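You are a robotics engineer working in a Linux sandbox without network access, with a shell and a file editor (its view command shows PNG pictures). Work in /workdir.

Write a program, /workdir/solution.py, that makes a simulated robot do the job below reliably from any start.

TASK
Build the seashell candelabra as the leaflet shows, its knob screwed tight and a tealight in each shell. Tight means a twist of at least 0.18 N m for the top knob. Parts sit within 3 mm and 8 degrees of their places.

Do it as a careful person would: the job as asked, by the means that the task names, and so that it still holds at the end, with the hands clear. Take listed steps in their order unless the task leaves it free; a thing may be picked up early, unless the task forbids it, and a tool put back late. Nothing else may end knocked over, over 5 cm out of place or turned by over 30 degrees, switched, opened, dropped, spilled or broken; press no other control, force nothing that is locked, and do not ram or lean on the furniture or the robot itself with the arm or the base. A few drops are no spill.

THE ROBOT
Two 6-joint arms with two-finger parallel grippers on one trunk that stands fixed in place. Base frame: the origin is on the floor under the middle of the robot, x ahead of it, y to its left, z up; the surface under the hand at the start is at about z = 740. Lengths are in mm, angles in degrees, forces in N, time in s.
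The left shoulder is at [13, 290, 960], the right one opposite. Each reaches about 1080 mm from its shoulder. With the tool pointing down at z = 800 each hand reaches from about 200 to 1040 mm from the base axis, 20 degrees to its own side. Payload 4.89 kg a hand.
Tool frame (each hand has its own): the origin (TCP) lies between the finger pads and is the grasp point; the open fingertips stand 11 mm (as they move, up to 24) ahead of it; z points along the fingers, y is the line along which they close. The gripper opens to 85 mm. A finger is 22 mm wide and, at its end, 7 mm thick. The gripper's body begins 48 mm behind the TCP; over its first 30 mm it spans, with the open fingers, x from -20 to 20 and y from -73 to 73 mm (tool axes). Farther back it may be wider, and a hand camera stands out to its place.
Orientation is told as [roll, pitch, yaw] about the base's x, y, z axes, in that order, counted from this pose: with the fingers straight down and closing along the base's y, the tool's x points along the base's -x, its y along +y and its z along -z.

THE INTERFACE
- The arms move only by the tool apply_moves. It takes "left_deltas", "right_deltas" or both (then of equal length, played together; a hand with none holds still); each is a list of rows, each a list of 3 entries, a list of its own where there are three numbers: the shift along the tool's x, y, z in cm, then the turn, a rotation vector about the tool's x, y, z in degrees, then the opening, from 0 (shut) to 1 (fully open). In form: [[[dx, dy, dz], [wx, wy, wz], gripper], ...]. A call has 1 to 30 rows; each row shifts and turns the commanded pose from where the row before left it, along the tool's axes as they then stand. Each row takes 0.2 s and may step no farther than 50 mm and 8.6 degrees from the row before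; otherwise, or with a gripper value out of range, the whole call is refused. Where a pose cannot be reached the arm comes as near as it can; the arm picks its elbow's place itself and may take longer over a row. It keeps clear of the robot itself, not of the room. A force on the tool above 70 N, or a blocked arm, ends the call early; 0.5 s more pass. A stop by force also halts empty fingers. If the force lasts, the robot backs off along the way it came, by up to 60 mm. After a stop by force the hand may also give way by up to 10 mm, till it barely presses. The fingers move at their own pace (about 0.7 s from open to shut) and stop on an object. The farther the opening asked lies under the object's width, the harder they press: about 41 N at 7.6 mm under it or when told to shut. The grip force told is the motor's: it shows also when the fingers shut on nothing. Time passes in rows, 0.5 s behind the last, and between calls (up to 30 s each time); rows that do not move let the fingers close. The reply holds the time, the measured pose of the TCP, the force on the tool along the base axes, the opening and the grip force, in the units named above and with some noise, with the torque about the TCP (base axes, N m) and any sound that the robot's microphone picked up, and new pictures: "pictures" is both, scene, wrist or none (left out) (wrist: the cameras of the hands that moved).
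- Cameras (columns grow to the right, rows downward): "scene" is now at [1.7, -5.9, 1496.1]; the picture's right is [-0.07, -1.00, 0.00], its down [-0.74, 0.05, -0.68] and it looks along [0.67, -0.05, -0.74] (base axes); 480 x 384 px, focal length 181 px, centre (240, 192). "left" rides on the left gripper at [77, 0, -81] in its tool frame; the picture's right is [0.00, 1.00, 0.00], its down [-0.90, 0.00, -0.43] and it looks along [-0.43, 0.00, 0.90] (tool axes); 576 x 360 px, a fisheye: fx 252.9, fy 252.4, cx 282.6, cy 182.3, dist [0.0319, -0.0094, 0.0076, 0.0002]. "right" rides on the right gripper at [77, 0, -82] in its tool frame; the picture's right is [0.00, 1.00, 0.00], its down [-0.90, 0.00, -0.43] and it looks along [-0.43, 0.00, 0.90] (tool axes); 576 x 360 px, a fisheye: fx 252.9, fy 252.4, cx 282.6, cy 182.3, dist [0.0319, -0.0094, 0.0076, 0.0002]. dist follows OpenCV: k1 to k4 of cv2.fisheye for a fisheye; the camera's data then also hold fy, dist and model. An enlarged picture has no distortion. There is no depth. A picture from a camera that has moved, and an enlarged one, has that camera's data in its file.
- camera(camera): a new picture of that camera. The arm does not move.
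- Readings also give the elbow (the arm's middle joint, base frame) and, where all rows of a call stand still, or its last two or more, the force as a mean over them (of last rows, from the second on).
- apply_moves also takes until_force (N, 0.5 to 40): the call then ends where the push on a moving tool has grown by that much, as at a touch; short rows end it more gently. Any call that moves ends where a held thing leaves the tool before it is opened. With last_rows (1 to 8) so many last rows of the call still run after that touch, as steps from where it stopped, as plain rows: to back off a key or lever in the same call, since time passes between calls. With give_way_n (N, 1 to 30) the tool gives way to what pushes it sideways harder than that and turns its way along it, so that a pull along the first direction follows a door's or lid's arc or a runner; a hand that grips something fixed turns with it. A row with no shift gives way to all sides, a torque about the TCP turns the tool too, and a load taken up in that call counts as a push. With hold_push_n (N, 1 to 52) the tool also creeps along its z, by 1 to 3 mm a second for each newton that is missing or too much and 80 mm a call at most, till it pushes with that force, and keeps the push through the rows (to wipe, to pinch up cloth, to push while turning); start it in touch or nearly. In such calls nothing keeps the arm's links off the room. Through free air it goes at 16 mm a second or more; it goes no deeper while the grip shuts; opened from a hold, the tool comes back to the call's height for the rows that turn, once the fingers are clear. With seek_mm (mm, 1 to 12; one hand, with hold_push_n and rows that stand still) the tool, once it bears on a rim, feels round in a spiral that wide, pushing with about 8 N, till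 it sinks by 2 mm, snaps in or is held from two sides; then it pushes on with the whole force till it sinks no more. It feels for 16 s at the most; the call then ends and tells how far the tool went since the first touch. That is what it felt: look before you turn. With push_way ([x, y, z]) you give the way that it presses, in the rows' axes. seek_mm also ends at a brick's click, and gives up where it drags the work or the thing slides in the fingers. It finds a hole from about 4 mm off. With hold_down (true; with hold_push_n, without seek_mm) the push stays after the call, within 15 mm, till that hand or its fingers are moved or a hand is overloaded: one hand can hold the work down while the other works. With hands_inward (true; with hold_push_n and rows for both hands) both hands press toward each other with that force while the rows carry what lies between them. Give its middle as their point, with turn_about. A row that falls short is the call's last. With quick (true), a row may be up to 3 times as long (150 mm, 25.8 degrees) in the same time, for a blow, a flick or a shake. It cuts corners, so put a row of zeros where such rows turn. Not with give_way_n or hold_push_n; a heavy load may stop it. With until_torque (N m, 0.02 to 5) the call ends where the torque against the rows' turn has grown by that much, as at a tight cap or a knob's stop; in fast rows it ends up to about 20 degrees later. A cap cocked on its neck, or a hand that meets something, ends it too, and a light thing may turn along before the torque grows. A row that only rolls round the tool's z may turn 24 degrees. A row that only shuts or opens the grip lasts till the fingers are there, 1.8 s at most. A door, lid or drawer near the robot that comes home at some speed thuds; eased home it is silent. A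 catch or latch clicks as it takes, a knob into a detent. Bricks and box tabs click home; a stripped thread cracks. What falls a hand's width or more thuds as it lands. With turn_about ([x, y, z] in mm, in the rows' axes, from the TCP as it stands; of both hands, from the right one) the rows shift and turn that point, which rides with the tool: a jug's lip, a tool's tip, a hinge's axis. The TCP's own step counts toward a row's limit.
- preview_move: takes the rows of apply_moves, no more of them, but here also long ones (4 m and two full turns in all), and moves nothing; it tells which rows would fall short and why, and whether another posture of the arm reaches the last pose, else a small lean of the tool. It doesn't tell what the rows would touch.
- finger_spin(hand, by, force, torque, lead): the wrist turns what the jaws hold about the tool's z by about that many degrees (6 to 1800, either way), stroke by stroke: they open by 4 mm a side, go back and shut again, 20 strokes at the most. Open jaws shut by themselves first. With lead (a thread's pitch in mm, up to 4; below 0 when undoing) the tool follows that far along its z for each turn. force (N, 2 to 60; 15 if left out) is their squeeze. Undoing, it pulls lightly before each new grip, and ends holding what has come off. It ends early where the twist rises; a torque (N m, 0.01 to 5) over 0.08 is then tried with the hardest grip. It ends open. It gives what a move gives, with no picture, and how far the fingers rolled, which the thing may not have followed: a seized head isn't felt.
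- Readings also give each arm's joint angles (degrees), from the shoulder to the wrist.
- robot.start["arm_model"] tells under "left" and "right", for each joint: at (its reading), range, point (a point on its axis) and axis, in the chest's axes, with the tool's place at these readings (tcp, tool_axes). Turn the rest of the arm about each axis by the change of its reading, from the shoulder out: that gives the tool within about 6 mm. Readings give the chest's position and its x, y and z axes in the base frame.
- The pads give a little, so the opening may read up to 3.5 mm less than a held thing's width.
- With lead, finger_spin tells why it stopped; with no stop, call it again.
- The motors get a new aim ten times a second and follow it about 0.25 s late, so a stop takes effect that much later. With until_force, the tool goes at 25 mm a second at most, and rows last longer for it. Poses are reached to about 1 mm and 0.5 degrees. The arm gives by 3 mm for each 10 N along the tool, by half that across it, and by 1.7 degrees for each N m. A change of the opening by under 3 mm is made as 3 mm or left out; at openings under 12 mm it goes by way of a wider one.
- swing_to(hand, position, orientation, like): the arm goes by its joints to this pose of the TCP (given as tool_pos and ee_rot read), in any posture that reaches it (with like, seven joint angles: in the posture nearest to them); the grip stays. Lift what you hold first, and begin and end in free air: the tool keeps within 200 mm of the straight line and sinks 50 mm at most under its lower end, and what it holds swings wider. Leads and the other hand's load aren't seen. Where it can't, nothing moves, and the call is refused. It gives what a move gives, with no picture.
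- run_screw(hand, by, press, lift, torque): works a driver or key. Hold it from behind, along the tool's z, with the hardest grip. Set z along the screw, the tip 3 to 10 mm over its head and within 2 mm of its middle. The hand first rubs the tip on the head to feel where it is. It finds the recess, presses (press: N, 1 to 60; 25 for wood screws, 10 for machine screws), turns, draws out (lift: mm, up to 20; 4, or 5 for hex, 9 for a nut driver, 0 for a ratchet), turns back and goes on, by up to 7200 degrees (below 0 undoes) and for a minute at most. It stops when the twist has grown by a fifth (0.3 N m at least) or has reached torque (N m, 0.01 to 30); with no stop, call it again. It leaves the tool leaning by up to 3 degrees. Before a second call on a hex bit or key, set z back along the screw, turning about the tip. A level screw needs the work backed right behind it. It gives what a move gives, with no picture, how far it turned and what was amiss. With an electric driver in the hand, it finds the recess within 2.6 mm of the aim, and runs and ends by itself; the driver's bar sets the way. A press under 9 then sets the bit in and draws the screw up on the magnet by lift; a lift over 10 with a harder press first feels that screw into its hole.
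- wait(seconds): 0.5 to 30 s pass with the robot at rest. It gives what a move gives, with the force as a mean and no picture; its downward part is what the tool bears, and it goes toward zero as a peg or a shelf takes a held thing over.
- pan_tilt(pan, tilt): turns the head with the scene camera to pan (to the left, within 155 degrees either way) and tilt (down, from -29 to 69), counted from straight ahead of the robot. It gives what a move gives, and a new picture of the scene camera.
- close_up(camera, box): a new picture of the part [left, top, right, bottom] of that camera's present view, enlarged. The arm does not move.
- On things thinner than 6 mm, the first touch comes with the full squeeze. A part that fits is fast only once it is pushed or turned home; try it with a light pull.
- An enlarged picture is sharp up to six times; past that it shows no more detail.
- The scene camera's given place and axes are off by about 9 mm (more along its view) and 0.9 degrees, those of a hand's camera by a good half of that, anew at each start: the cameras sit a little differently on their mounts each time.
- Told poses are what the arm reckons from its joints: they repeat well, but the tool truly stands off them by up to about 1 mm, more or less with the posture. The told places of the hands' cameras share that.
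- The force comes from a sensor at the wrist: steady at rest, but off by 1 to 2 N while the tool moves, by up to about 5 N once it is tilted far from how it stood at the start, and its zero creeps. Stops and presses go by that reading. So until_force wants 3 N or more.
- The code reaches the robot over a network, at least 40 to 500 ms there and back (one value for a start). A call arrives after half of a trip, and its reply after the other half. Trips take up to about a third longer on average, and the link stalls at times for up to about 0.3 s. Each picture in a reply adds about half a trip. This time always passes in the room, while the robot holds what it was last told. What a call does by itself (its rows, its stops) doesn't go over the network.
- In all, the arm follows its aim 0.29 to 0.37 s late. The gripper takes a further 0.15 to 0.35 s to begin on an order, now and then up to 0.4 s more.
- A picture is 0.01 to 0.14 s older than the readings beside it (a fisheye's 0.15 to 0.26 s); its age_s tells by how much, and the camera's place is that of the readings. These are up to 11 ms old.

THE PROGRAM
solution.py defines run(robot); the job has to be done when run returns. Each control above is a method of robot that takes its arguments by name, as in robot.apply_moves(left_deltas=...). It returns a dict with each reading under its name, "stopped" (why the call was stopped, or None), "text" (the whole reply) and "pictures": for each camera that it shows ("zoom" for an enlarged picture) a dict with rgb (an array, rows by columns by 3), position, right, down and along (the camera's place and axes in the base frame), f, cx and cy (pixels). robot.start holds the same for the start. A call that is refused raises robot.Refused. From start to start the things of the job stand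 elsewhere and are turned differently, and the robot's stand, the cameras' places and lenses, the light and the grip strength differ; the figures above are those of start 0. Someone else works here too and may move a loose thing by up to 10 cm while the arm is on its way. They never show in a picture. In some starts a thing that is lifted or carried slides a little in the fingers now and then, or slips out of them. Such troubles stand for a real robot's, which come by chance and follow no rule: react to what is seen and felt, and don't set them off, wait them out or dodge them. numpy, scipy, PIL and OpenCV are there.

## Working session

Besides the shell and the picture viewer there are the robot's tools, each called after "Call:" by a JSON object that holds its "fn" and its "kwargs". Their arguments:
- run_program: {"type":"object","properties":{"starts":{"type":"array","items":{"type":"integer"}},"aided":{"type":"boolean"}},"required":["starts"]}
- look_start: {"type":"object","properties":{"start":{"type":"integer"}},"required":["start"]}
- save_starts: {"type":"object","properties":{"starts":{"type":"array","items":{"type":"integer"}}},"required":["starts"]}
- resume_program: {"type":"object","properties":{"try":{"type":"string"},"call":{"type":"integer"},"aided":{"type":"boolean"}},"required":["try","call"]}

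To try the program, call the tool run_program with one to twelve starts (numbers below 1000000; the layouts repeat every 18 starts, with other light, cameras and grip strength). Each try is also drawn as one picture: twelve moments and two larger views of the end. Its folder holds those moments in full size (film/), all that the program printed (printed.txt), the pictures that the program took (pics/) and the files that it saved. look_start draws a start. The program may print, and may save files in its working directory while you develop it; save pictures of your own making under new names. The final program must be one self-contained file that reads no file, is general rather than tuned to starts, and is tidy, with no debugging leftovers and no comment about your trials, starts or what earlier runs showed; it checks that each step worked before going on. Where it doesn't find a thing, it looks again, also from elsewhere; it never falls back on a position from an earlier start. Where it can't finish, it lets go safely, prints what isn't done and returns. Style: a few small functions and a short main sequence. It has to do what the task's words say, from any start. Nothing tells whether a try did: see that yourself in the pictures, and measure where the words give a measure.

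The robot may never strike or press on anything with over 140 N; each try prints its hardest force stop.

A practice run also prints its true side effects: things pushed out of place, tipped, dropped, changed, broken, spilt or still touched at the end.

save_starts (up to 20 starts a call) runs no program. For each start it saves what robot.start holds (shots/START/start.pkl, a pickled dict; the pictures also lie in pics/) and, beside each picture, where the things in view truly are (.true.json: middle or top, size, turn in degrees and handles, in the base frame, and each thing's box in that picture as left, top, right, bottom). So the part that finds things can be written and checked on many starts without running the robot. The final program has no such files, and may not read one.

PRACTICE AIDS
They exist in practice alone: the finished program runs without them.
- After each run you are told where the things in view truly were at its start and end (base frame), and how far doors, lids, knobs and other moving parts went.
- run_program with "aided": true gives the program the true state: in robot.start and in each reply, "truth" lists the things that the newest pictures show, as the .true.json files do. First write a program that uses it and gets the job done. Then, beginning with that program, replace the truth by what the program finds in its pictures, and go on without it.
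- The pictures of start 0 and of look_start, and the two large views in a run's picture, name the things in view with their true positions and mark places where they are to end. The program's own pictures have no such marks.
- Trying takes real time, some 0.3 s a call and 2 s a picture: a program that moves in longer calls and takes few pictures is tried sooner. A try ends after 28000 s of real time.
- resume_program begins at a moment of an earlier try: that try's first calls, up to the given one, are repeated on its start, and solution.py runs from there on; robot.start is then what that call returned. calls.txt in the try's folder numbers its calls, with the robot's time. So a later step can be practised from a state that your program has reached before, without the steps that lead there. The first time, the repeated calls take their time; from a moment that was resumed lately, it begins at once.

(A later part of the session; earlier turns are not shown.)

```bash
cd /workdir && cat src/g_bench.py
```

```text
# ---------------------------------------------------------------- what is known of the table and the things on it

class Bench:
    """`loose` lists the Parts on the table, `built` those on the base (in its frame), one for each step done,
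    `misread` those that the head showed and a closer look did not, and `dropped` the kinds that have had a fall."""

    def __init__(self, robot):
        self.robot, self.hands = robot, [Hand(robot, "left"), Hand(robot, "right")]
        self.loose, self.built, self.misread, self.dropped, self.base = [], [], [], [], frame()
        self.head = self.table = self.leaflet = None

    def parts(self):
        return self.loose + [Part(part.kind, self.base @ part.T) for part in self.built]

    def others(self, but):
        """All parts but the one that lies at this frame."""
        return [part for part in self.parts() if but is None or norm(part.T[:3, 3] - but[:3, 3]) > 1]

    def cover(self, but=None):
        things = [(part.kind.shape, part.T) for part in self.others(but)] + [(LEAFLET, self.leaflet)]
        return [piece for shape, T in things + [(BASE, self.base)] * (but is not self.base) for piece in shape.at(T)]

    def points(self, but=None):
        things = [(part.kind.cloud, part.T) for part in self.others(but)] + [(LEAFLET_CLOUD, self.leaflet)]
        return np.vstack([carry(T, cloud) for cloud, T in things + [(BASE_CLOUD, self.base)] * (but is not self.base)])

    def spaces(self, but=None):
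        pts = self.points(but)
        return {hand: Space(hand.sign, self.table, pts) for hand in self.hands}

    def on_table(self, pts, margin):
        return np.all(np.abs(carry(inv(self.table), pts)[..., :2]) < HALF_TABLE - margin, axis=-1)

    def seat(self, step):
        """Where the step's part belongs, going by the part that carries it."""
        if step.support is None:
            return self.base @ step.seat
        return self.base @ self.built[step.support].T @ inv(STEPS[step.support].seat) @ step.seat

    def move(self, hand, T):
        """Takes a hand to a free pose by a free way; the other hand is parked first."""
        for other in self.hands:
            if other is not hand and norm(other.pose[:3, 3] - other.home[:3, 3]) > 5:
                self.travel(other, other.home)
        self.travel(hand, T)

    def travel(self, hand, T):
        load = hand.load and carry(hand.load.T, hand.load.kind.cloud)
        hand.follow(self.spaces()[hand].route(hand.pose, T, max(hand.asked, hand.opening), load))
        hand.hover = T

    def park(self):
        for hand in self.hands:
            if norm(hand.pose[:3, 3] - hand.home[:3, 3]) > 5:
                self.travel(hand, hand.home)

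    def overlook(self, point, distance, slant=0):
        """Points a hand's camera at the point, from as near to `slant` degrees off the vertical as can be."""
        options = []
        for hand, space in self.spaces().items():
            for yaw, tilt in grid(range(0, 360, 30), range(-25, 26, 10)):
                T = tool_frame([0, 0, 0], yaw, tilt)
                T = shifted(T, point - carry(T @ hand.mount, distance * UP))
                options.append((strain(space, T, 85 - JAW_PLAY, 60) + abs(tilt + 25 - slant) / 3, hand, T))
        cost, hand, T = min(options, key=first)
        if cost == np.inf:
            return None
        hand.asked = 85
        self.move(hand, T)
        return hand

    def zoom(self, pts):
        """An enlarged picture from the head that takes in these points."""
        px = self.head.project(pts)
        box = np.clip([px.min(axis=0), px.max(axis=0)], 0, self.head.size).round().ravel().tolist()
        return View(self.robot.close_up(camera="scene", box=box)["pictures"]["zoom"], self.head.pose)

    def find_room(self):
        _, self.table = self.head.search(TABLE_TOP, frame([720, 0, TABLE]), around(240, 6), grain=6)
        self.table = fit_level(self.head, TABLE_TOP, self.table, (10, 6), turns=False)
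        _, self.leaflet = self.head.search(LEAFLET, shifted(self.table, [190, 0, 0]), around(150, 5), range(-12, 13, 3), 5)
        self.leaflet = fit_level(self.head, LEAFLET, self.leaflet, (10, 6, 5))

    def find_base(self):
        """Looks for the base, and what is built on it, with the head."""
        self.park()
        view = View(self.robot.camera(camera="scene")["pictures"]["scene"], self.head.pose)
        shape = joined(BASE, [(part.kind.shape, part.T) for part in self.built])
        cells = carry(self.table, grid(np.arange(-300, 181, 120), np.arange(-360, 361, 120), [0]))
        turns, found = yaw_of(self.base) + np.arange(-42, 43, 6), []
        for cell in sorted(cells, key=lambda cell: norm(cell - self.base[:3, 3]))[:9 if self.built else None]:
            found.append(view.search(shape, frame(cell), around(60, 4), turns, 4))
        for _, T in sorted(found, key=lambda hit: -hit[0])[:3]:
            score, T = locate_base(self.zoom(carry(T, BASE_CLOUD * [1.7, 1.7, 1.2])), shape, T, 9)
            if score > 0.5:
                self.base = T
                return
        raise Trouble("the base is not in sight")

    def calibrate(self):
        """Measures where the cameras truly sit: the hands' by their fingers and the base, the head's by the base."""
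        for hand in self.hands:
            hand.go(raised(hand.sign, hand.pose, TABLE + 300))
            hand.go(hand.home)
        pic = self.robot.pan_tilt(pan=0, tilt=48)["pictures"]["scene"]
        self.head = View(pic, told_pose(pic))
        self.find_room()
        self.find_base()
        rough = self.base
        for hand in self.hands:
            views, way = [], -25 * hand.sign
            for yaw, tilt, hand.asked in ((way, 0, 85), (way + 60, 0, 34), (way - 60, 20, 60)):
                T = tool_frame(self.base[:3, 3] - 20 * heading(yaw) - 35 * heading(way), yaw, tilt)
                self.move(hand, raised(hand.sign, T, TABLE + 235))
                views.append(hand.look(np.vstack([carry(self.base, square(90, PLATE_TOP)),
                                                  carry(hand.pose, grid([0], [-55, 55], [-10, 25]))])))
            hand.mount, self.base = fit_mount(views, hand.mount, self.base)
            hand.ground = table_tint(views[0].behind(BASE.at(self.base)), self.base[:3, 3])
        self.park()
        view = self.zoom(carry(rough, BASE_CLOUD * [1.4, 1.4, 1.1]))
        score, seen = locate_base(view, BASE, frame(rough[:3, 3], yaw_of(self.base)), 9)
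        if score < 0.5:
            raise Trouble("the base has been moved")
        pose = shifted(view.pose, self.base[:3, 3] - seen[:3, 3])
        x, _ = fit_edges(lambda x: [(view, pose @ nudge(x), BASE, self.base)], [6, 6, 12, 0.6, 0.6, 0.6], (5, 4, 3, 2, 1.5, 1.5))
        self.head.pose = pose @ nudge(x)
        self.find_room()

    def wanted(self):
        """The kinds of all parts that are still to be built in and have not been found."""
        kinds = [step.kind for step in STEPS[len(self.built):]]
        for part in self.loose:
            kinds.remove(part.kind.upright)
        return kinds

    def ways_up(self, kind):
        return [kind.upright] + kind.upright.falls * (kind.upright in self.dropped)

    def candidates(self, views):
        """Wanted parts (score, frame, kind) that may lie in these pictures, each with the area that it shows."""
        cells = carry(self.table, grid(np.arange(-360, 361, 40), np.arange(-520, 521, 40), [0]))
        found, cover, kinds = [], self.cover(), {way for kind in self.wanted() for way in self.ways_up(kind)}
        for view, middle, half in views:
            view = view.behind(cover)
            own = [(cell, table_tint(view, cell)) for cell in cells if np.all(np.abs(cell - middle)[:2] <= half)]
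            found += [hit for kind in kinds for hit in spot_parts(view, kind, own)]
        return [Part(kind, T) for score, T, kind in sorted(found, key=lambda hit: -hit[0]) if score > FAIR_MATCH]

    def admit(self, parts):
        """Takes these parts as lying on the table, as far as they are wanted and have room there."""
        for part in parts:
            cloud = carry(part.T, part.kind.cloud)
            if part.kind.upright in self.wanted() and self.on_table(cloud, 5).all() and not overlap(cloud, self.points()):
                self.loose.append(part)

    def survey(self):
        """Finds the loose parts with the head; those that it no longer sees may be hidden where they lay."""
        self.park()
        known, self.loose, half = self.loose, [], HALF_TABLE / [2, 3]
        middles = carry(self.table, grid([-half[0], half[0]], [-2 * half[1], 0, 2 * half[1]], [0]))
        views = [(self.zoom(middle + square(1, 10) * [*(half + 60), 1]), middle, half) for middle in middles]
        self.admit(part for part in self.candidates(views) + known
                   if not any(kind is part.kind and norm((T - part.T)[:3, 3]) < 8 for kind, T in self.misread))

    def scout(self, kind):
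        """Looks over the table with the hands' cameras till a part of this kind is found."""
        half = HALF_TABLE / [3, 4]
        middles = carry(self.table, grid(np.arange(-2, 3, 2) * half[0], np.arange(-3, 4, 2) * half[1], [0]))
        for middle in sorted(middles, key=lambda middle: norm(middle - self.base[:3, 3] - [100, 0, 0])):
            if any(part.kind.upright is kind for part in self.loose):
                return
            hand = self.overlook(middle, 380)
            if hand:
                view = hand.look(middle + square(1, 10) * [*(half + 40), 1])
                self.admit(self.candidates([(view, middle, half + 20)]))
```

```bash
cd /workdir && cat src/h_job.py; cat devlog.py; cat build.py
```

```text
# ---------------------------------------------------------------- taking parts up and setting them down

LOOK_RISE = 70
KNOB_TORQUE = 0.26
TURNING_TILT = 40


def look_rise(step):
    return step.drop + (15 if step.support is None else 60)


def in_frame(kind, T, margin):
    """Points round a part, for a picture of it."""
    return np.vstack(carry(T, kind.cloud) + around(margin, margin)[:, None])


def resting_place(bench, part, *groups):
    """A free frame on the table that a grip out of each group can reach, and that grip of the first group."""
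    spaces, spots = bench.spaces(part.T), grid(np.arange(420, 821, 40), np.arange(-400, 401, 40), [TABLE])
    spots = spots[bench.on_table(spots, 90)]
    free = cdist(spots[:, :2], bench.points(part.T)[:, :2]).min(axis=1) - norm(part.kind.cloud[:, :2]).max()
    worth = np.minimum(free, 60) - norm(spots - [600, np.clip(part.T[1, 3], -150, 150), TABLE]) / 10
    for spot in [spots[k] for k in np.argsort(-worth) if free[k] > 20][:20]:
        options = []
        for T in [frame(spot, yaw) for yaw in range(0, 360, 30)]:
            best = [min(((g.cost + strain(spaces[g.hand], T @ g.tool, g.hold.width, LOOK_RISE), g) for g in group[:8]),
                        key=first) for group in groups]
            options.append((sum(cost for cost, _ in best), T, best[0][1]))
        cost, T, grip = min(options, key=first)
        if cost < np.inf:
            return T, grip
    raise Trouble(f"there is no free place to set the {part.kind.name} down")


def turning_grips(bench, kind):
    """The grips from which the wrist can give a fallen part a quarter turn toward upright."""
    return [Grip(0, hand, hold, TURNING_TILT, grip_frame(kind, hold, TURNING_TILT))
            for hand in bench.hands for hold in kind.holds[:1]]


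def choose(bench, step):
    """A loose part for this step, a grip for it and, if what follows needs another grip, where to set it down first."""
    seats = grips(bench.spaces(), step.kind, bench.seat(step), look_rise(step), *[(0,)] * (step.kind is KNOBS))
    seats, options = [grip for grip in seats if grip.hold.cost < 50], []
    for part in bench.loose:
        if part.kind.upright is step.kind:
            picks = grips(bench.spaces(part.T), part.kind, part.T, LOOK_RISE)
            places = seats if part.kind is step.kind else turning_grips(bench, part.kind)
            options += [(*best_pair(part.kind, picks, places), part, picks, places)] * bool(picks and places)
    if not options:
        raise Trouble(f"no {step.kind.name} can be reached" if seats else "its seat is out of reach")
    _, grip, part, picks, places = min(options, key=first)
    if grip:
        return part, grip, None
    return (part, *resting_place(bench, part, picks, places)[::-1])


def examine(bench, hand, part, turns):
    """Has a close look at a loose part; returns it as it truly lies."""
    view = hand.look(in_frame(part.kind, part.T, 18)).behind(bench.cover(part.T))
    fits = [(*locate(view, kind, part.T, 12, turns if kind is part.kind else range(0, 360, 8)), kind)
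            for kind in bench.ways_up(part.kind)]
    score, T, kind = max(fits, key=lambda fit: fit[0] - fit[2].plainness)
    if score < FAIR_MATCH:
        bench.misread.append(part)
        raise Trouble("it does not lie where it was seen")
    seen = Part(kind, T)
    bench.loose = [seen if other is part else other for other in bench.loose]
    return seen


def find_hinge(bench, shell):
    """A shell's rim fits at every rib when seen aslant, so the way it points is told from above."""
    hand = bench.overlook(carry(shell.T, 15 * UP), 180)
    if hand is None:
        bench.misread.append(shell)
        raise Trouble("it lies out of reach")
    examine(bench, hand, shell, range(0, 360, 4))


def approach(bench, step):
    """Brings a hand over a part for this step, and measures where it lies. Returns as `choose` does."""
    bench.scout(step.kind)
    for _ in range(4):
        for part in bench.loose:
            if part.kind is step.kind and part.kind in SHELLS:
                find_hinge(bench, part)
        part, grip, spot = choose(bench, step)
        grip.hand.asked = grip.hold.width + JAW_PLAY
        bench.move(grip.hand, shifted(part.T @ grip.tool, LOOK_RISE * UP))
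        ways = [0] if part.kind in SHELLS else [0, 180]
        seen = examine(bench, grip.hand, part, grid(ways, range(-10, 11, 2)).sum(axis=1))
        if seen.kind is part.kind and norm((seen.T - part.T)[:3, 3]) < 7 and abs(yaw_of(inv(part.T) @ seen.T)) < 8:
            return seen, grip, spot
    raise Trouble("it looks different each time")


def take(bench, part, grip):
    """Comes down on a part from above, grips it and lifts it."""
    hand, tool = grip.hand, part.T @ grip.tool
    hand.go(shifted(tool, 35 * UP), until_force=8)
    hand.go(tool, step=4, until_force=6)
    hand.jaws(part.kind.squeeze)
    hand.grip = grip
    if not hand.holds():
        hand.jaws(grip.hold.width + JAW_PLAY)
        raise Trouble("the fingers did not close on it")
    off = (inv(hand.pose) @ part.T - inv(grip.tool))[:3, 3]
    hand.load = Part(part.kind, shifted(inv(grip.tool), off * [1, 0, 1]))
    bench.loose = [other for other in bench.loose if other is not part]
    hand.rise()


def ease_down(hand, level, catches=()):
    """Lowers the load till it bears, giving way to pushes from the side; returns its height over `level`.

    It goes slowly near that level and through `catches`, the spans of height in which it may meet an edge.
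    """
    zero, push, touched = hand.force, np.zeros(3), False
    for _ in range(40):
        height, side = (hand.pose @ hand.load.T)[2, 3] - level, norm(push[:2])
        bears = push[2] > 11 and side < 1.5 or push[2] > 15 or height < 2 and (touched or push[2] > 4) and side < 3
        if bears or height < -3:
            break
        give = push * [1, 1, 0] / side * min(0.15 + 0.13 * side, 1) if side > 1 else np.zeros(3)
        if touched or push[2] > 2.5:
            touched = hand.shift(give - (0 if push[2] > 8 and side >= 1.5 else 1.2) * UP)
        else:
            low, top = max(span for span in ((-4, 3), *catches) if span[0] < height - 0.9)
            down, step = (height - top, 5) if height > top + 2 else (height - low, 1.2)
            if side > 1:
                hand.shift(give)
            touched = hand.shift(-down * UP, step, until_force=4 if step < 2 else 6)
        if not hand.holds():
            raise Trouble("it slipped out of the fingers")
        push = hand.force - zero
    return (hand.pose @ hand.load.T)[2, 3] - level


def let_go(hand):
    hand.jaws(hand.grip.hold.width + JAW_PLAY)
    hand.load = None
    hand.rise()


def lay_down(bench, hand, T):
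    kind = hand.load.kind
    bench.move(hand, shifted(T @ inv(hand.load.T), LOOK_RISE * UP))
    ease_down(hand, TABLE)
    let_go(hand)
    bench.loose.append(Part(kind, T))


def put_away(bench, hand):
    grip = hand.grip._replace(tool=inv(hand.load.T))
    lay_down(bench, hand, resting_place(bench, Part(hand.load.kind, hand.pose @ hand.load.T), [grip])[0])


def fetch(bench, step):
    """Returns a hand that holds this step's part upright, in a grip that reaches the seat."""
    for _ in range(7):
        part, grip, spot = approach(bench, step)
        hand, kind = grip.hand, part.kind
        take(bench, part, grip)
        if spot is not None:
            lay_down(bench, hand, spot)
        elif kind is step.kind:
            return hand
        else:
            hand.load = Part(kind.righted, hand.load.T @ frame(yaw=grip.hold.yaw) @ kind.lie @ inv(kind.righted.lie))
            put_away(bench, hand)
    raise Trouble("no grip suits both the part and its seat")


# ---------------------------------------------------------------- building

def seated_tool(bench, hand, step):
    """The easiest frame of the tool that puts its load on the step's seat."""
    space, turns = bench.spaces()[hand], range(0, 360, 15 if step.kind.round else 360)
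    tools = [bench.seat(step) @ frame(yaw=yaw) @ inv(hand.load.T) for yaw in turns]
    costs = [strain(space, tool, hand.grip.hold.width, look_rise(step)) for tool in tools]
    if min(costs) == np.inf:
        raise Trouble("its seat is out of reach in this grip")
    return tools[np.argmin(costs)]


def take_aim(bench, hand, step):
    """Holds the load over its seat and measures both; returns the tool's frame with the load seated."""
    tool = seated_tool(bench, hand, step)
    turn = yaw_of(inv(bench.seat(step)) @ tool @ hand.load.T) if step.kind.round else 0
    bench.move(hand, shifted(tool, look_rise(step) * UP))
    kind, T = (POST, bench.base) if step.support is None else bench.parts()[len(bench.loose) + step.support]
    mark = PEGS if kind is ARMS else kind
    view = hand.look(np.vstack([in_frame(mark, T, 8), in_frame(step.kind, hand.pose @ hand.load.T, 8)]))
    score, held = locate_load(view.behind(bench.cover()), hand.load)
    if score < 0.3:
        raise Trouble("it has shifted too far in the fingers")
    hand.load = Part(step.kind, held)
    view = view.behind(bench.cover(T) + step.kind.shape.at(hand.pose @ hand.load.T))
    score, seen = locate_base(view, BASE, T, 9) if kind is POST else locate(view, mark, T, 9)
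    if score < FAIR_MATCH:
        raise Trouble(f"the {kind.name} is not where it was")
    if kind is POST:
        off = seen[:3, 3] - T[:3, 3]
        bench.base = seen if norm(off) > 2 else frame(T[:3, 3] + off / 3, yaw_of(T) + wrap(yaw_of(seen) - yaw_of(T)) / 3)
    else:
        bench.built[step.support] = Part(kind, inv(bench.base) @ seen)
    return bench.seat(step) @ frame(yaw=turn) @ inv(hand.load.T)


def set_on(bench, hand, step):
    """Slides the load down into its seat; the knob only as far as the tip of the screw."""
    stop = 6 if step.kind is KNOBS else 0
    for offset in ((0, 0), (0, 0), (2, 0), (-2, 0), (0, 2), (0, -2)):
        tool = shifted(take_aim(bench, hand, step), [*offset, 0])
        hand.go(shifted(tool, (step.drop + 9) * UP))
        hand.go(shifted(tool, (step.drop + 5) * UP))
        catches = [(max(step.drop - stop - 22, -4), step.drop - stop + 5)]
        if abs(ease_down(hand, bench.seat(step)[2, 3] + stop, catches)) < 2.5:
            return
        hand.rise()
    raise Trouble("it does not go into its seat")


def screw_down(bench, hand):
    """Turns the knob till the wrist feels that it is tight; a cocked one would bind within the first turns."""
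    rolled, tight = 0, False
    while not tight and rolled < 6000:
        reply = bench.robot.finger_spin(hand=hand.side, by=1800, force=15, torque=KNOB_TORQUE, lead=1)
        tight = "torque asked for" in str(hand.read(reply))
        rolled += max(reply["fingers rolled"], 200)
    let_go(hand)
    if not tight or rolled < 1400:
        raise Trouble("it did not come tight on its seat")


def seated(bench, hand, step):
    """Looks whether the step's part sits in its place; arms sag until the knob clamps them."""
    seat, hub = bench.seat(step), frame([-HALF_ARM, 0, 7])
    view = hand.look(in_frame(step.kind, seat, 12)).behind(bench.cover())
    for sag in (3, 8) if step.kind is ARMS else (0,):
        expected = seat @ hub @ frame(pitch=sag) @ inv(hub)
        score, T = locate(view, step.kind, expected, 8)
        if score > FAIR_MATCH and norm(T[:3, 3] - expected[:3, 3]) < 5:
            return True
    return False


def fit_part(bench, step):
    hand = fetch(bench, step)
    set_on(bench, hand, step)
    if step.kind is KNOBS:
        screw_down(bench, hand)
    else:
        let_go(hand)
    if not seated(bench, hand, step):
        bench.dropped.append(step.kind)
        raise Trouble("it does not sit in its place")


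def fit_again(bench, step):
    """After a mishap, looks at everything afresh; a part that slipped may have fallen into its place."""
    empty_hands(bench)
    take_stock(bench)
    if step.kind in bench.wanted() and step.kind is not KNOBS:
        hand = bench.overlook(carry(bench.seat(step), 15 * UP), 200, slant=30)
        if hand and seated(bench, hand, step):
            return
    fit_part(bench, step)


def empty_hands(bench):
    """Sets down what the hands still hold, and parks them."""
    for hand in bench.hands:
        if hand.load and not hand.holds():
            bench.dropped.append(hand.load.kind.upright)
            hand.load = None
        hand.rise()
        if hand.load:
            put_away(bench, hand)
    bench.park()


def knob_grips(bench, base):
    """The upright grips that could turn the knob if the base stood at this frame."""
    knob = next(step for step in STEPS if step.kind is KNOBS)
    return grips(bench.spaces(bench.base), KNOBS, base @ knob.seat, look_rise(knob) + 10, (0,))


def draw_base_nearer(bench):
    """Sets the bare base, by its post, just so much nearer that a hand can turn the knob on it."""
    options = [(np.inf, None)]
    for length, way in grid([42, 80, 120], range(120, 241, 30)):
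        T = shifted(bench.base, length * heading(way))
        if not overlap(carry(T, around(81, 6)), bench.points(bench.base)):
            options += [(length + grip.cost, length * heading(way)) for grip in knob_grips(bench, T)[:1]]
    by, holds = min(options, key=first)[1], grips(bench.spaces(bench.base), POST, bench.base, 50)
    if by is None or not holds:
        raise Trouble("the base stands too far off")
    hand, hand.grip = holds[0].hand, holds[0]
    hand.asked = hand.grip.hold.width + JAW_PLAY
    bench.move(hand, shifted(bench.base @ hand.grip.tool, 50 * UP))
    hand.go(bench.base @ hand.grip.tool, step=4, until_force=6)
    hand.jaws(0)
    for leg in (8 * UP, by, -8 * UP):
        if not hand.holds() or hand.shift(leg, step=5):
            break
    let_go(hand)
    bench.find_base()
    if not knob_grips(bench, bench.base):
        raise Trouble("the base did not come along")


def take_stock(bench):
    bench.find_base()
    bench.survey()
    if not bench.built and not knob_grips(bench, bench.base):
        draw_base_nearer(bench)


def persist(bench, what, action, *args, again=None):
    """Does an action and, where that fails, does it again a few times."""
    for attempt in [action] + 6 * [again or action]:
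        try:
            return attempt(bench, *args)
        except (Trouble, bench.robot.Refused) as trouble:
            print(f"{what}: {trouble}")
    raise Trouble(f"{what} failed")


def run(robot):
    bench = Bench(robot)
    try:
        persist(bench, "measuring the cameras", Bench.calibrate)
        persist(bench, "finding the parts", take_stock)
        for step in STEPS:
            persist(bench, f"fitting the {step.kind.name}", fit_part, step, again=fit_again)
            bench.built.append(Part(step.kind, inv(bench.base) @ bench.seat(step)))
        print("The candelabra is built.")
    except Trouble as trouble:
        print(f"{trouble}. Not fitted: {', '.join(step.kind.name for step in STEPS[len(bench.built):])}.")
    try:
        persist(bench, "clearing the hands", empty_hands)
    except Trouble as trouble:
        print(f"{trouble}.")


# ---- dev logging
import pickle, time, traceback
np.set_printoptions(precision=1, suppress=True, linewidth=200)
DEV = dict(truth=[], recs=[], t0=time.time(), sim=0, bench=None)
_print, LOG = print, open('log.txt', 'w')
def say(*a): _print(f"[{DEV['sim']:4.0f}|{time.time()-DEV['t0']:4.0f}]", *a, flush=True, file=LOG)
def print(*a): say('##', *a); _print(str(*a)[:110])
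class Spy:
    def __init__(s, robot): s.r = robot; s.start = robot.start; s.Refused = robot.Refused
    def __getattr__(s, name):
        f = getattr(s.r, name)
        def call(**kw):
            r = f(**kw)
            if r.get('pictures'): DEV['truth'] = r.get('truth') or []; DEV['pic'] = list(r['pictures'].values())[0]
            DEV['sim'] = r.get('time_s', DEV['sim'])
            if r.get('stopped') or name == 'finger_spin': 'as much as was asked' in str(r.get('stopped')) or say('   !', name, r.get('stopped'), r.get('fingers rolled', ''))
            return r
        return call
def near_truth(name, T):
    ts = [t for t in DEV['truth'] if name.split()[-1] in t['name']]
    if not ts: return ''
    c = carry(T, [2.3 if 'shell' in name else 0, 0, 0])
    t = min(ts, key=lambda t: norm(np.array([*t['centre'][:2], t['foot_top_z'][0]]) - c))
    return f"| err {c - [*t['centre'][:2], t['foot_top_z'][0]]} yaw {wrap(yaw_of(T) - t['yaw'], 90 if name == 'base' else 360):.0f} tilt {t['tilt']}"
def kname(k): return k.name if k.upright is k else f'{k.name}{k.upright.falls.index(k) + 1}'
def record(tag, view, **kw):
    b = DEV['bench']; pk = lambda p: p and (kname(p.kind), p.T)
    DEV['recs'].append(dict(tag=tag, pic=DEV['pic'], pose=view.pose, tool=getattr(view, 'tool', None), truth=DEV['truth'], base=b.base, leaflet=b.leaflet, table=b.table,
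        loose=[pk(p) for p in b.loose], built=[pk(p) for p in b.built], hands=[dict(pose=h.pose, opening=h.opening, load=pk(h.load), mount=h.mount) for h in b.hands], **kw))
def wrapfn(name, after):
    f = globals()[name]
    def g(*a, **k):
        r = f(*a, **k); after(r, *a, **k); return r
    globals()[name] = g
def _locate(r, view, kind, T, reach, turns=None):
    say(f'  locate {kname(kind)} {r[0]:.2f} d', r[1][:3, 3] - T[:3, 3], f'{wrap(yaw_of(r[1]) - yaw_of(T)):.1f}', near_truth(kind.name, r[1]))
    record('locate', view, kind=kname(kind), T=T, result=r, reach=reach, turns=turns, ground=view.ground, peg=kind is PEGS)
def _base(r, view, shape, T, reach):
    say(f'  base {r[0]:.2f} d', r[1][:2, 3] - T[:2, 3], f'{wrap(yaw_of(r[1]) - yaw_of(T)):.1f}', near_truth('base', r[1])); record('base', view, T=T, result=r)
def _load(r, view, load):
    a, b, T = DEV['load']; D = T @ inv(load.T)
    say(f'  load {a:.2f}>{b:.2f}', 'SLID' * (r[1] is not load.T), 'd', view.tool[:3, :3] @ (T[:3, 3] - load.T[:3, 3]), f'pitch {np.degrees(np.arctan2(D[0, 2], D[0, 0])):.1f}', near_truth(load.kind.name, view.tool @ r[1])); record('load', view, result=(b, T))
def _choose(r, bench, step):
    say(f'step {len(bench.built)} {kname(r[0].kind)} at', r[0].T[:2, 3], r[1].hand.side, tuple(r[1].hold[:2]), 'tilt', r[1].tilt, f'cost {r[1].cost:.1f}', '' if r[2] is None else f'restage {r[2][:2, 3]}')
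wrapfn('locate', _locate); wrapfn('locate_base', _base); wrapfn('locate_load', _load); wrapfn('choose', _choose)
wrapfn('fit_mount', lambda r, views, m, b: say('mount', (inv(m) @ r[0])[:3, 3], near_truth('base', r[1])))
wrapfn('take', lambda r, bench, part, grip: say(f'  took, opening {grip.hand.opening}'))
_ease, _shift = ease_down, Hand.shift
def ease_down(hand, level, *a, **k):
    p0, f0, trace = hand.pose, hand.force, []
    def shift(s, by, *aa, **kk):
        r = _shift(s, by, *aa, **kk); F = s.force - f0
        trace.append(f"{(s.pose @ s.load.T)[2, 3] - level:.1f}" + (f"{F.round(0).astype(int).tolist()}".replace(' ', '') if norm(F) > 1.2 else '') + '!' * bool(r)); return r
    Hand.shift = shift
    try: return _ease(hand, level, *a, **k)
    finally: Hand.shift = _shift; say('  ease side', hand.pose[:2, 3] - p0[:2, 3], ' '.join(trace))
_spin = let_go
def let_go(hand):
    if hand.load and hand.load.kind is KNOBS: say('  knob at', (hand.pose @ hand.load.T)[2, 3] - TABLE)
    _spin(hand)
wrapfn('seated', lambda r, *a: r or say('  NOT SEATED'))
_survey = Bench.survey
def survey(s):
    _survey(s); say('survey: missing', [k.name for k in s.wanted()])
Bench.survey = survey
_init = Bench.__init__
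def init(s, robot): DEV['bench'] = s; _init(s, robot)
Bench.__init__ = init
_run = run
def run(robot):
    try: _run(Spy(robot)); say('END built', len(DEV['bench'].built))
    except Exception: traceback.print_exc(file=__import__('sys').stdout)
    pickle.dump(DEV['recs'], open('recs.pkl', 'wb'))
import glob,sys
s=''.join(open(f).read() for f in sorted(glob.glob('/workdir/src/*.py')))
if 'dev' in sys.argv: s+=open('/workdir/devlog.py').read()
for a in sys.argv[1:]:
    if a.endswith('.py'): s+=open(a).read()
compile(s,'solution.py','exec'); open('/workdir/solution.py','w').write(s); print(len(s.splitlines()),'lines')
```

```bash
cd /workdir && cat ed.py t_lib.py tmp/f2.py tmp/x_fall.py tmp/p2.py tmp/p3.py tmp/r.py tmp/s4.py
```

```text
def sub(f,*pairs):
    s=open(f).read()
    for a,b in zip(pairs[::2],pairs[1::2]):
        if isinstance(a,tuple): a=s[s.index(a[0]):s.index(a[1],s.index(a[0])+1)] if a[1] else s[s.index(a[0]):]
        assert a in s,(f,a); s=s.replace(a,b)
    open(f,'w').write(s)
import pickle,sys,time,glob
DEV={}
for f in sorted(glob.glob('/workdir/src/[a-h]_*.py')): exec(compile(open(f).read(),f,'exec'))
from mont import mont
from meas import plane_view
np.set_printoptions(precision=2,suppress=True,linewidth=200)
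N=frame([77,0,-81.3])@frame(pitch=-25.5)@frame(yaw=90)
def load(k): return pickle.load(open(glob.glob(f'/workdir/runs/00[89]_start{k}/log.pkl')[0],'rb'))
def mk(entry,mount=N,op=None):
    z,(p,R)=entry
    tool=frame(p); tool[:3,:3]=R
    v=View(z,tool@mount); v.tool=tool
    if op is not None:
        v.pads,rest=finger_shapes(op); v=v.behind([(tool,s) for s in rest])
    return v
def draw(view,shape,T,sp=1.5,g=0.6,im=None,col=(0,255,0)):
    if im is None: im=(255*(view.rgb[...,::-1]/255.)**g).astype(np.uint8).copy()
    pts,px,n,_=view.edges(shape,T,sp)
    for p in px: cv2.circle(im,(int(p[0]*8),int(p[1]*8)),6,col,-1,cv2.LINE_AA,3)
    return im
def pv(v,*a,**k):
    z=dict(rgb=v.rgb,f=v.f,cx=v.centre[0],cy=v.centre[1],position=v.pose[:3,3],right=v.pose[:3,0],down=v.pose[:3,1],along=v.pose[:3,2])
    return plane_view(z,*a,**k)
KINDS={k.name:k for k in [BEADS,ARMS,KNOBS,TEALIGHTS,POST]+SHELLS}
KINDS.update({f'{k.name}{i+1}':f for k in list(KINDS.values()) for i,f in enumerate(k.falls)})
def recs(run): return pickle.load(open(f'/workdir/runs/{run}/recs.pkl','rb'))
def rview(r):
    """view (fingers as cover), bench, hand dict"""
    b=Bench.__new__(Bench); b.base,b.leaflet,b.table=r['base'],r['leaflet'],r['table']
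    b.loose=[Part(KINDS[n],T) for n,T in r['loose']]; b.built=[Part(KINDS[n],T) for n,T in r['built']]
    v=View(r['pic'],r['pose']); h=None
    if r['tool'] is not None:
        h=dict(min(r['hands'],key=lambda h:norm(h['pose'][:3,3]-r['tool'][:3,3])))
        pads,f=finger_shapes(h['opening']); v=v.behind([(r['tool'],s) for s in f]); v.tool,v.pads=r['tool'],pads
        if h['load']: h['load']=Part(KINDS[h['load'][0]],h['load'][1])
    v.ground=r.get('ground',v.ground)
    return v,b,h
def rdraw(r,g=.6):
    v,b,h=rview(r); s,T=r['result']
    if r['tag']=='load': v=v.behind(b.cover()); im=draw(v,h['load'].kind.shape,v.tool@T,1,g,col=(0,0,255)); im=draw(v,h['load'].kind.shape,v.tool@h['load'].T,1,im=im)
    else:
        c=b.cover(b.base if r['tag']=='base' else r['T'])
        if h and h['load']: c+=h['load'].kind.shape.at(v.tool@h['load'].T)
        im=draw(v.behind(c),BASE if r['tag']=='base' else PEG if r.get('peg') else KINDS[r['kind']].shape,T,1.5,g)
    cv2.putText(im,f"{r['tag']} {r.get('kind','')} {s:.2f}",(4,20),0,.6,(0,0,255),2)
    return cv2.resize(im,(576,576)) if im.shape[0]!=576 else im
import sys; sys.path.insert(0,'/workdir')
from t_lib import *
L=[]
for d in sorted(glob.glob('runs/020_start*')):
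    R=recs(d[5:]); last=None
    for i,r in enumerate(R):
        if r['tag']=='locate' and r['reach']==12 and r['kind'][:4] in('teal','knob','bead'):
            if last is not None and last['pic'] is r['pic']: last['res'].append((r['kind'],*r['result'])); continue
            ts=[t for t in r['truth'] if r['kind'][:4] in t['name']]
            t=min(ts,key=lambda t:norm(np.array(t['centre'])-r['T'][:3,3])) if ts else None
            r['true']=t if t and norm(np.array(t['centre'][:2])-r['T'][:2,3])<25 else None
            r['name']=f'{d[14:]}:{i}'; r['res']=[(r['kind'],*r['result'])]; r['truth']=None; L.append(r); last=r
pickle.dump(L,open('tmp/fall_looks.pkl','wb'))
for r in L:
    if len(r['res'])>1 and (r['kind'][:4]!='bead' or (r['true'] or {}).get('tilt',0)>5): print(r['name'],r['kind'][:4],r['true'] and r['true']['tilt'],' '.join(f'{s:.2f}' for _,s,_ in r['res']),end=' | ')
print(); print('upright beads',[tuple(round(float(s),2) for _,s,_ in r['res']) for r in L if len(r['res'])>1 and r['kind'][:4]=='bead' and (r['true'] or {}).get('tilt',9)<5])
ims=[]
sel=[r for r in L if r['kind'][:4]=='teal' and r['true'] and len(r['res'])>1]
sel=[r for r in sel if r['true']['tilt']<5][:4]+[r for r in sel if r['true']['tilt']>170][:4]+[r for r in sel if 80<r['true']['tilt']<100][:4]+[r for r in L if r['name'][:3]=='204' and r['kind'][:4]=='knob' and len(r['res'])>1][:8]
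for r in sel:
    v,b,h=rview(r); k,s,T=max(r['res'],key=lambda x:x[1]); im=draw(v,KINDS[k].shape,T,3,.8); cv2.putText(im,f"{r['name']} {k}",(4,40),0,1.3,(0,0,255),3); ims.append(im)
mont(ims,'tmp/a.png',4,.55)

# ---- experiment: topple some parts first
def topple(bench, part, to):
    kind = part.kind
    picks = [g for g in grips(bench.spaces(part.T), kind, part.T, LOOK_RISE, (40,)) if kind.round or g.hold.yaw == 180]
    if not picks: say('cannot topple', kname(kind)); return part
    g = picks[0]; hand = g.hand; hand.asked = g.hold.width + JAW_PLAY
    bench.move(hand, shifted(part.T @ g.tool, LOOK_RISE * UP))
    part = examine(bench, hand, part, range(-10, 11, 2))
    take(bench, part, g)
    hand.load = Part(to, hand.load.T @ frame(yaw=g.hold.yaw + 180) @ kind.lie @ inv(to.lie))
    put_away(bench, hand); say('toppled to', kname(to), bench.loose[-1].T[:2, 3], round(yaw_of(bench.loose[-1].T)))
    return bench.loose[-1]
_stock = take_stock
def take_stock(bench):
    _stock(bench)
    if DEV.get('done'): return
    DEV['done'] = True; odd = int(bench.robot.start['left_tool_pos'][0]) % 2
    bench.ways_up = lambda kind: [kind]
    for kind, ways in ((BEADS, [0]), (KNOBS, [0, 3][:1 + odd]), (TEALIGHTS, [0, 1]), (TEALIGHTS, [0])):
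        try:
            part = min((p for p in bench.loose if p.kind is kind), key=lambda p: norm(p.T[:3, 3] - [650, 0, TABLE]))
            for w in ways: part = topple(bench, part, kind.falls[w])
        except Trouble as t: say('topple trouble', t); empty_hands(bench); _stock(bench)
    del bench.ways_up
    bench.dropped += [BEADS, KNOBS, TEALIGHTS]; bench.loose = []
    _stock(bench); say('found', [(kname(p.kind), p.T[:2, 3].round(), round(yaw_of(p.T))) for p in bench.loose if p.kind.upright.falls])
    say('truth', [(t['name'], t['centre'], t['tilt']) for t in DEV['truth'] if t['tilt'] > 5])
import sys; sys.path.insert(0,'/workdir')
from t_lib import *
class H(Hand):
    def __init__(s,side): s.side=side; s.sign=1 if side=='left' else -1; s.mount=N; s.home=s.pose=s.hover=home_pose(s.sign); s.load=None; s.asked=s.opening=85
    def follow(s,poses,**k): s.pose=poses[-1]
def bench(k):
    T,F,B,P=pickle.load(open(f'tmp/survey{k}.pkl','rb'))
    b=Bench.__new__(Bench); b.table,b.leaflet,b.base,b.built,b.misread,b.loose=T,F,B,[],[],[]; b.hands=[H('left'),H('right')]
    for s,n,X in P:
        if KINDS[n] in b.wanted() and s>KINDS[n].sure: b.loose.append(Part(KINDS[n],X))
    return b
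if __name__=='__main__':
  for k in range(18):
    b=bench(k); b.built=[Part(s.kind,s.seat) for s in STEPS[:9]]; b.loose=[p for p in b.loose if p.kind in SHELLS+[TEALIGHTS]]; o=[]; t0=time.time()
    for p in b.loose:
        if p.kind in SHELLS:
            try: h=b.overlook(carry(p.T,15*UP),180); o.append(h and (h.side[0],*[int(round(a)) for a in tool_angles(h.pose)]))
            except Trouble as e: o.append(str(e))
    print(k,o,round(time.time()-t0,1))
import sys; sys.path.insert(0,'/workdir'); sys.path.insert(0,'/workdir/tmp')
import t_lib
from p2 import *
stat=[]
ow=t_lib.wander
def w(A,B,f):
    t0=time.time(); r=ow(A,B,f); stat.append(f'W{len(r)}/{time.time()-t0:.0f}s'); return r
t_lib.wander=w
def dry(b,n0=0):
    for step in STEPS[n0:]:
        try:
            for _ in range(3):
                for p in b.loose:
                    if p.kind is step.kind and p.kind in SHELLS: assert b.overlook(carry(p.T,15*UP),180)
                part,grip,spot=choose(b,step); h=grip.hand; h.asked=h.opening=grip.hold.width+16; h.grip=grip
                if grip.cost>10: stat.append(f'c{len(b.built)}:{grip.cost:.0f}')
                b.move(h,shifted(part.T@grip.tool,70*UP)); h.load=Part(part.kind,inv(grip.tool)); b.loose=[p for p in b.loose if p is not part]; h.asked=h.opening=grip.hold.width
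                if spot is None: break
                b.move(h,shifted(spot@grip.tool,70*UP)); h.load=None; h.asked=grip.hold.width+16; b.loose.append(Part(part.kind,spot)); stat.append(f'r{len(b.built)}')
            b.move(h,shifted(seated_tool(b,h,step),look_rise(step)*UP)); h.load=None; h.asked=grip.hold.width+16
            b.built.append(Part(step.kind,step.seat))
        except (Trouble,AssertionError) as e: stat.append(f'FAIL {len(b.built)} {step.kind.name} {e}'); return
    b.park()
if __name__=='__main__':
  for a in sys.argv[1:]:
    k,seed=(list(map(int,a.split(':')))+[0])[:2]
    b=bench(k); stat.clear(); t0=time.time()
    if seed:
        rng=np.random.default_rng(seed+k*100)
        for _ in range(200):
            T=shifted(b.base,rng.uniform(60,100)*heading(rng.uniform(0,360)))
            if not overlap(carry(T,around(81,6)),b.points(b.base)) and b.on_table(carry(T,around(75,75)),5).all(): b.base=T; break
    if not knob_grips(b,b.base):
        o=[(l+g.cost,T) for l,wy in grid([42,80,120],range(120,241,30)) for T in [shifted(b.base,l*heading(wy))] if not overlap(carry(T,around(81,6)),b.points(b.base)) for g in knob_grips(b,T)[:1]]
        stat.append(f'shift{min(o,key=first)[0]:.0f}' if o else 'NOSHIFT')
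        if o: b.base=min(o,key=first)[1]
    dry(b); print(a,b.base[:2,3].round(),' '.join(stat),f'{time.time()-t0:.0f}s',flush=True)
import sys; sys.path.insert(0,'/workdir')
from t_lib import *
R=recs(sys.argv[1])
if len(sys.argv)==2:
    print(' '.join(f"{i}:{r['tag']}/{r.get('kind','')[:3]}/{r['result'][0]:.2f}" for i,r in enumerate(R)))
else: mont([rdraw(R[int(i)]) for i in sys.argv[2:]],'/workdir/tmp/a.png',3,.85)
import sys; sys.path.insert(0,'/workdir')
from t_lib import *
Hd=pickle.load(open('tmp/heads.pkl','rb'))
for k in map(int,sys.argv[1:]):
    L=load(k); T,F,B,_=pickle.load(open(f'tmp/survey{k}.pkl','rb')); C=told_pose(L['scene'])@nudge(Hd[k]); t0=time.time()
    b=Bench.__new__(Bench); b.table,b.leaflet,b.base,b.loose,b.built=T,F,B,[],[]
    vs=[View(L[f'tile{i}{j}'],C).behind(b.cover()) for i in (0,1) for j in range(3)]
    cells=carry(T,grid(np.arange(-360,361,40),np.arange(-520,521,40),[0]))
    margin=np.array([np.minimum(u.project(cells),u.size-u.project(cells)).min(axis=1) for u in vs]); found=[]
    for i,u in enumerate(vs):
        mine=[(c,table_tint(u,c)) for c in cells[(margin.argmax(0)==i)&(margin[i]>0)]]
        for kind in (BEADS,KNOBS,TEALIGHTS,ARMS,*SHELLS): found+=spot_parts(u,kind,mine)
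    out={}; keep=[]
    for s,P,kind in sorted(found,key=lambda r:-r[0]):
        c=carry(P,kind.cloud)
        if b.on_table(c,5).all() and not overlap(c,b.points()):
            t=min(L['truth'],key=lambda t:norm(np.array(t['centre'][:2])-P[:2,3])); d=norm(np.array(t['centre'][:2])-P[:2,3])
            ok=d<8 and kind.name.split()[-1] in t['name'] or kind is KNOBS and d>25
            if ok or d>30: b.loose.append(Part(kind,P))
            if ok or s>.3 and d>25 or s>.45: out.setdefault(kind.name[:4],[]).append(f'{s:.2f}'+('' if ok else '!'+t['name'][:3]*int(d<30)))
    print(k,' | '.join(n+' '+' '.join(v[:6]) for n,v in sorted(out.items())),flush=True)
```

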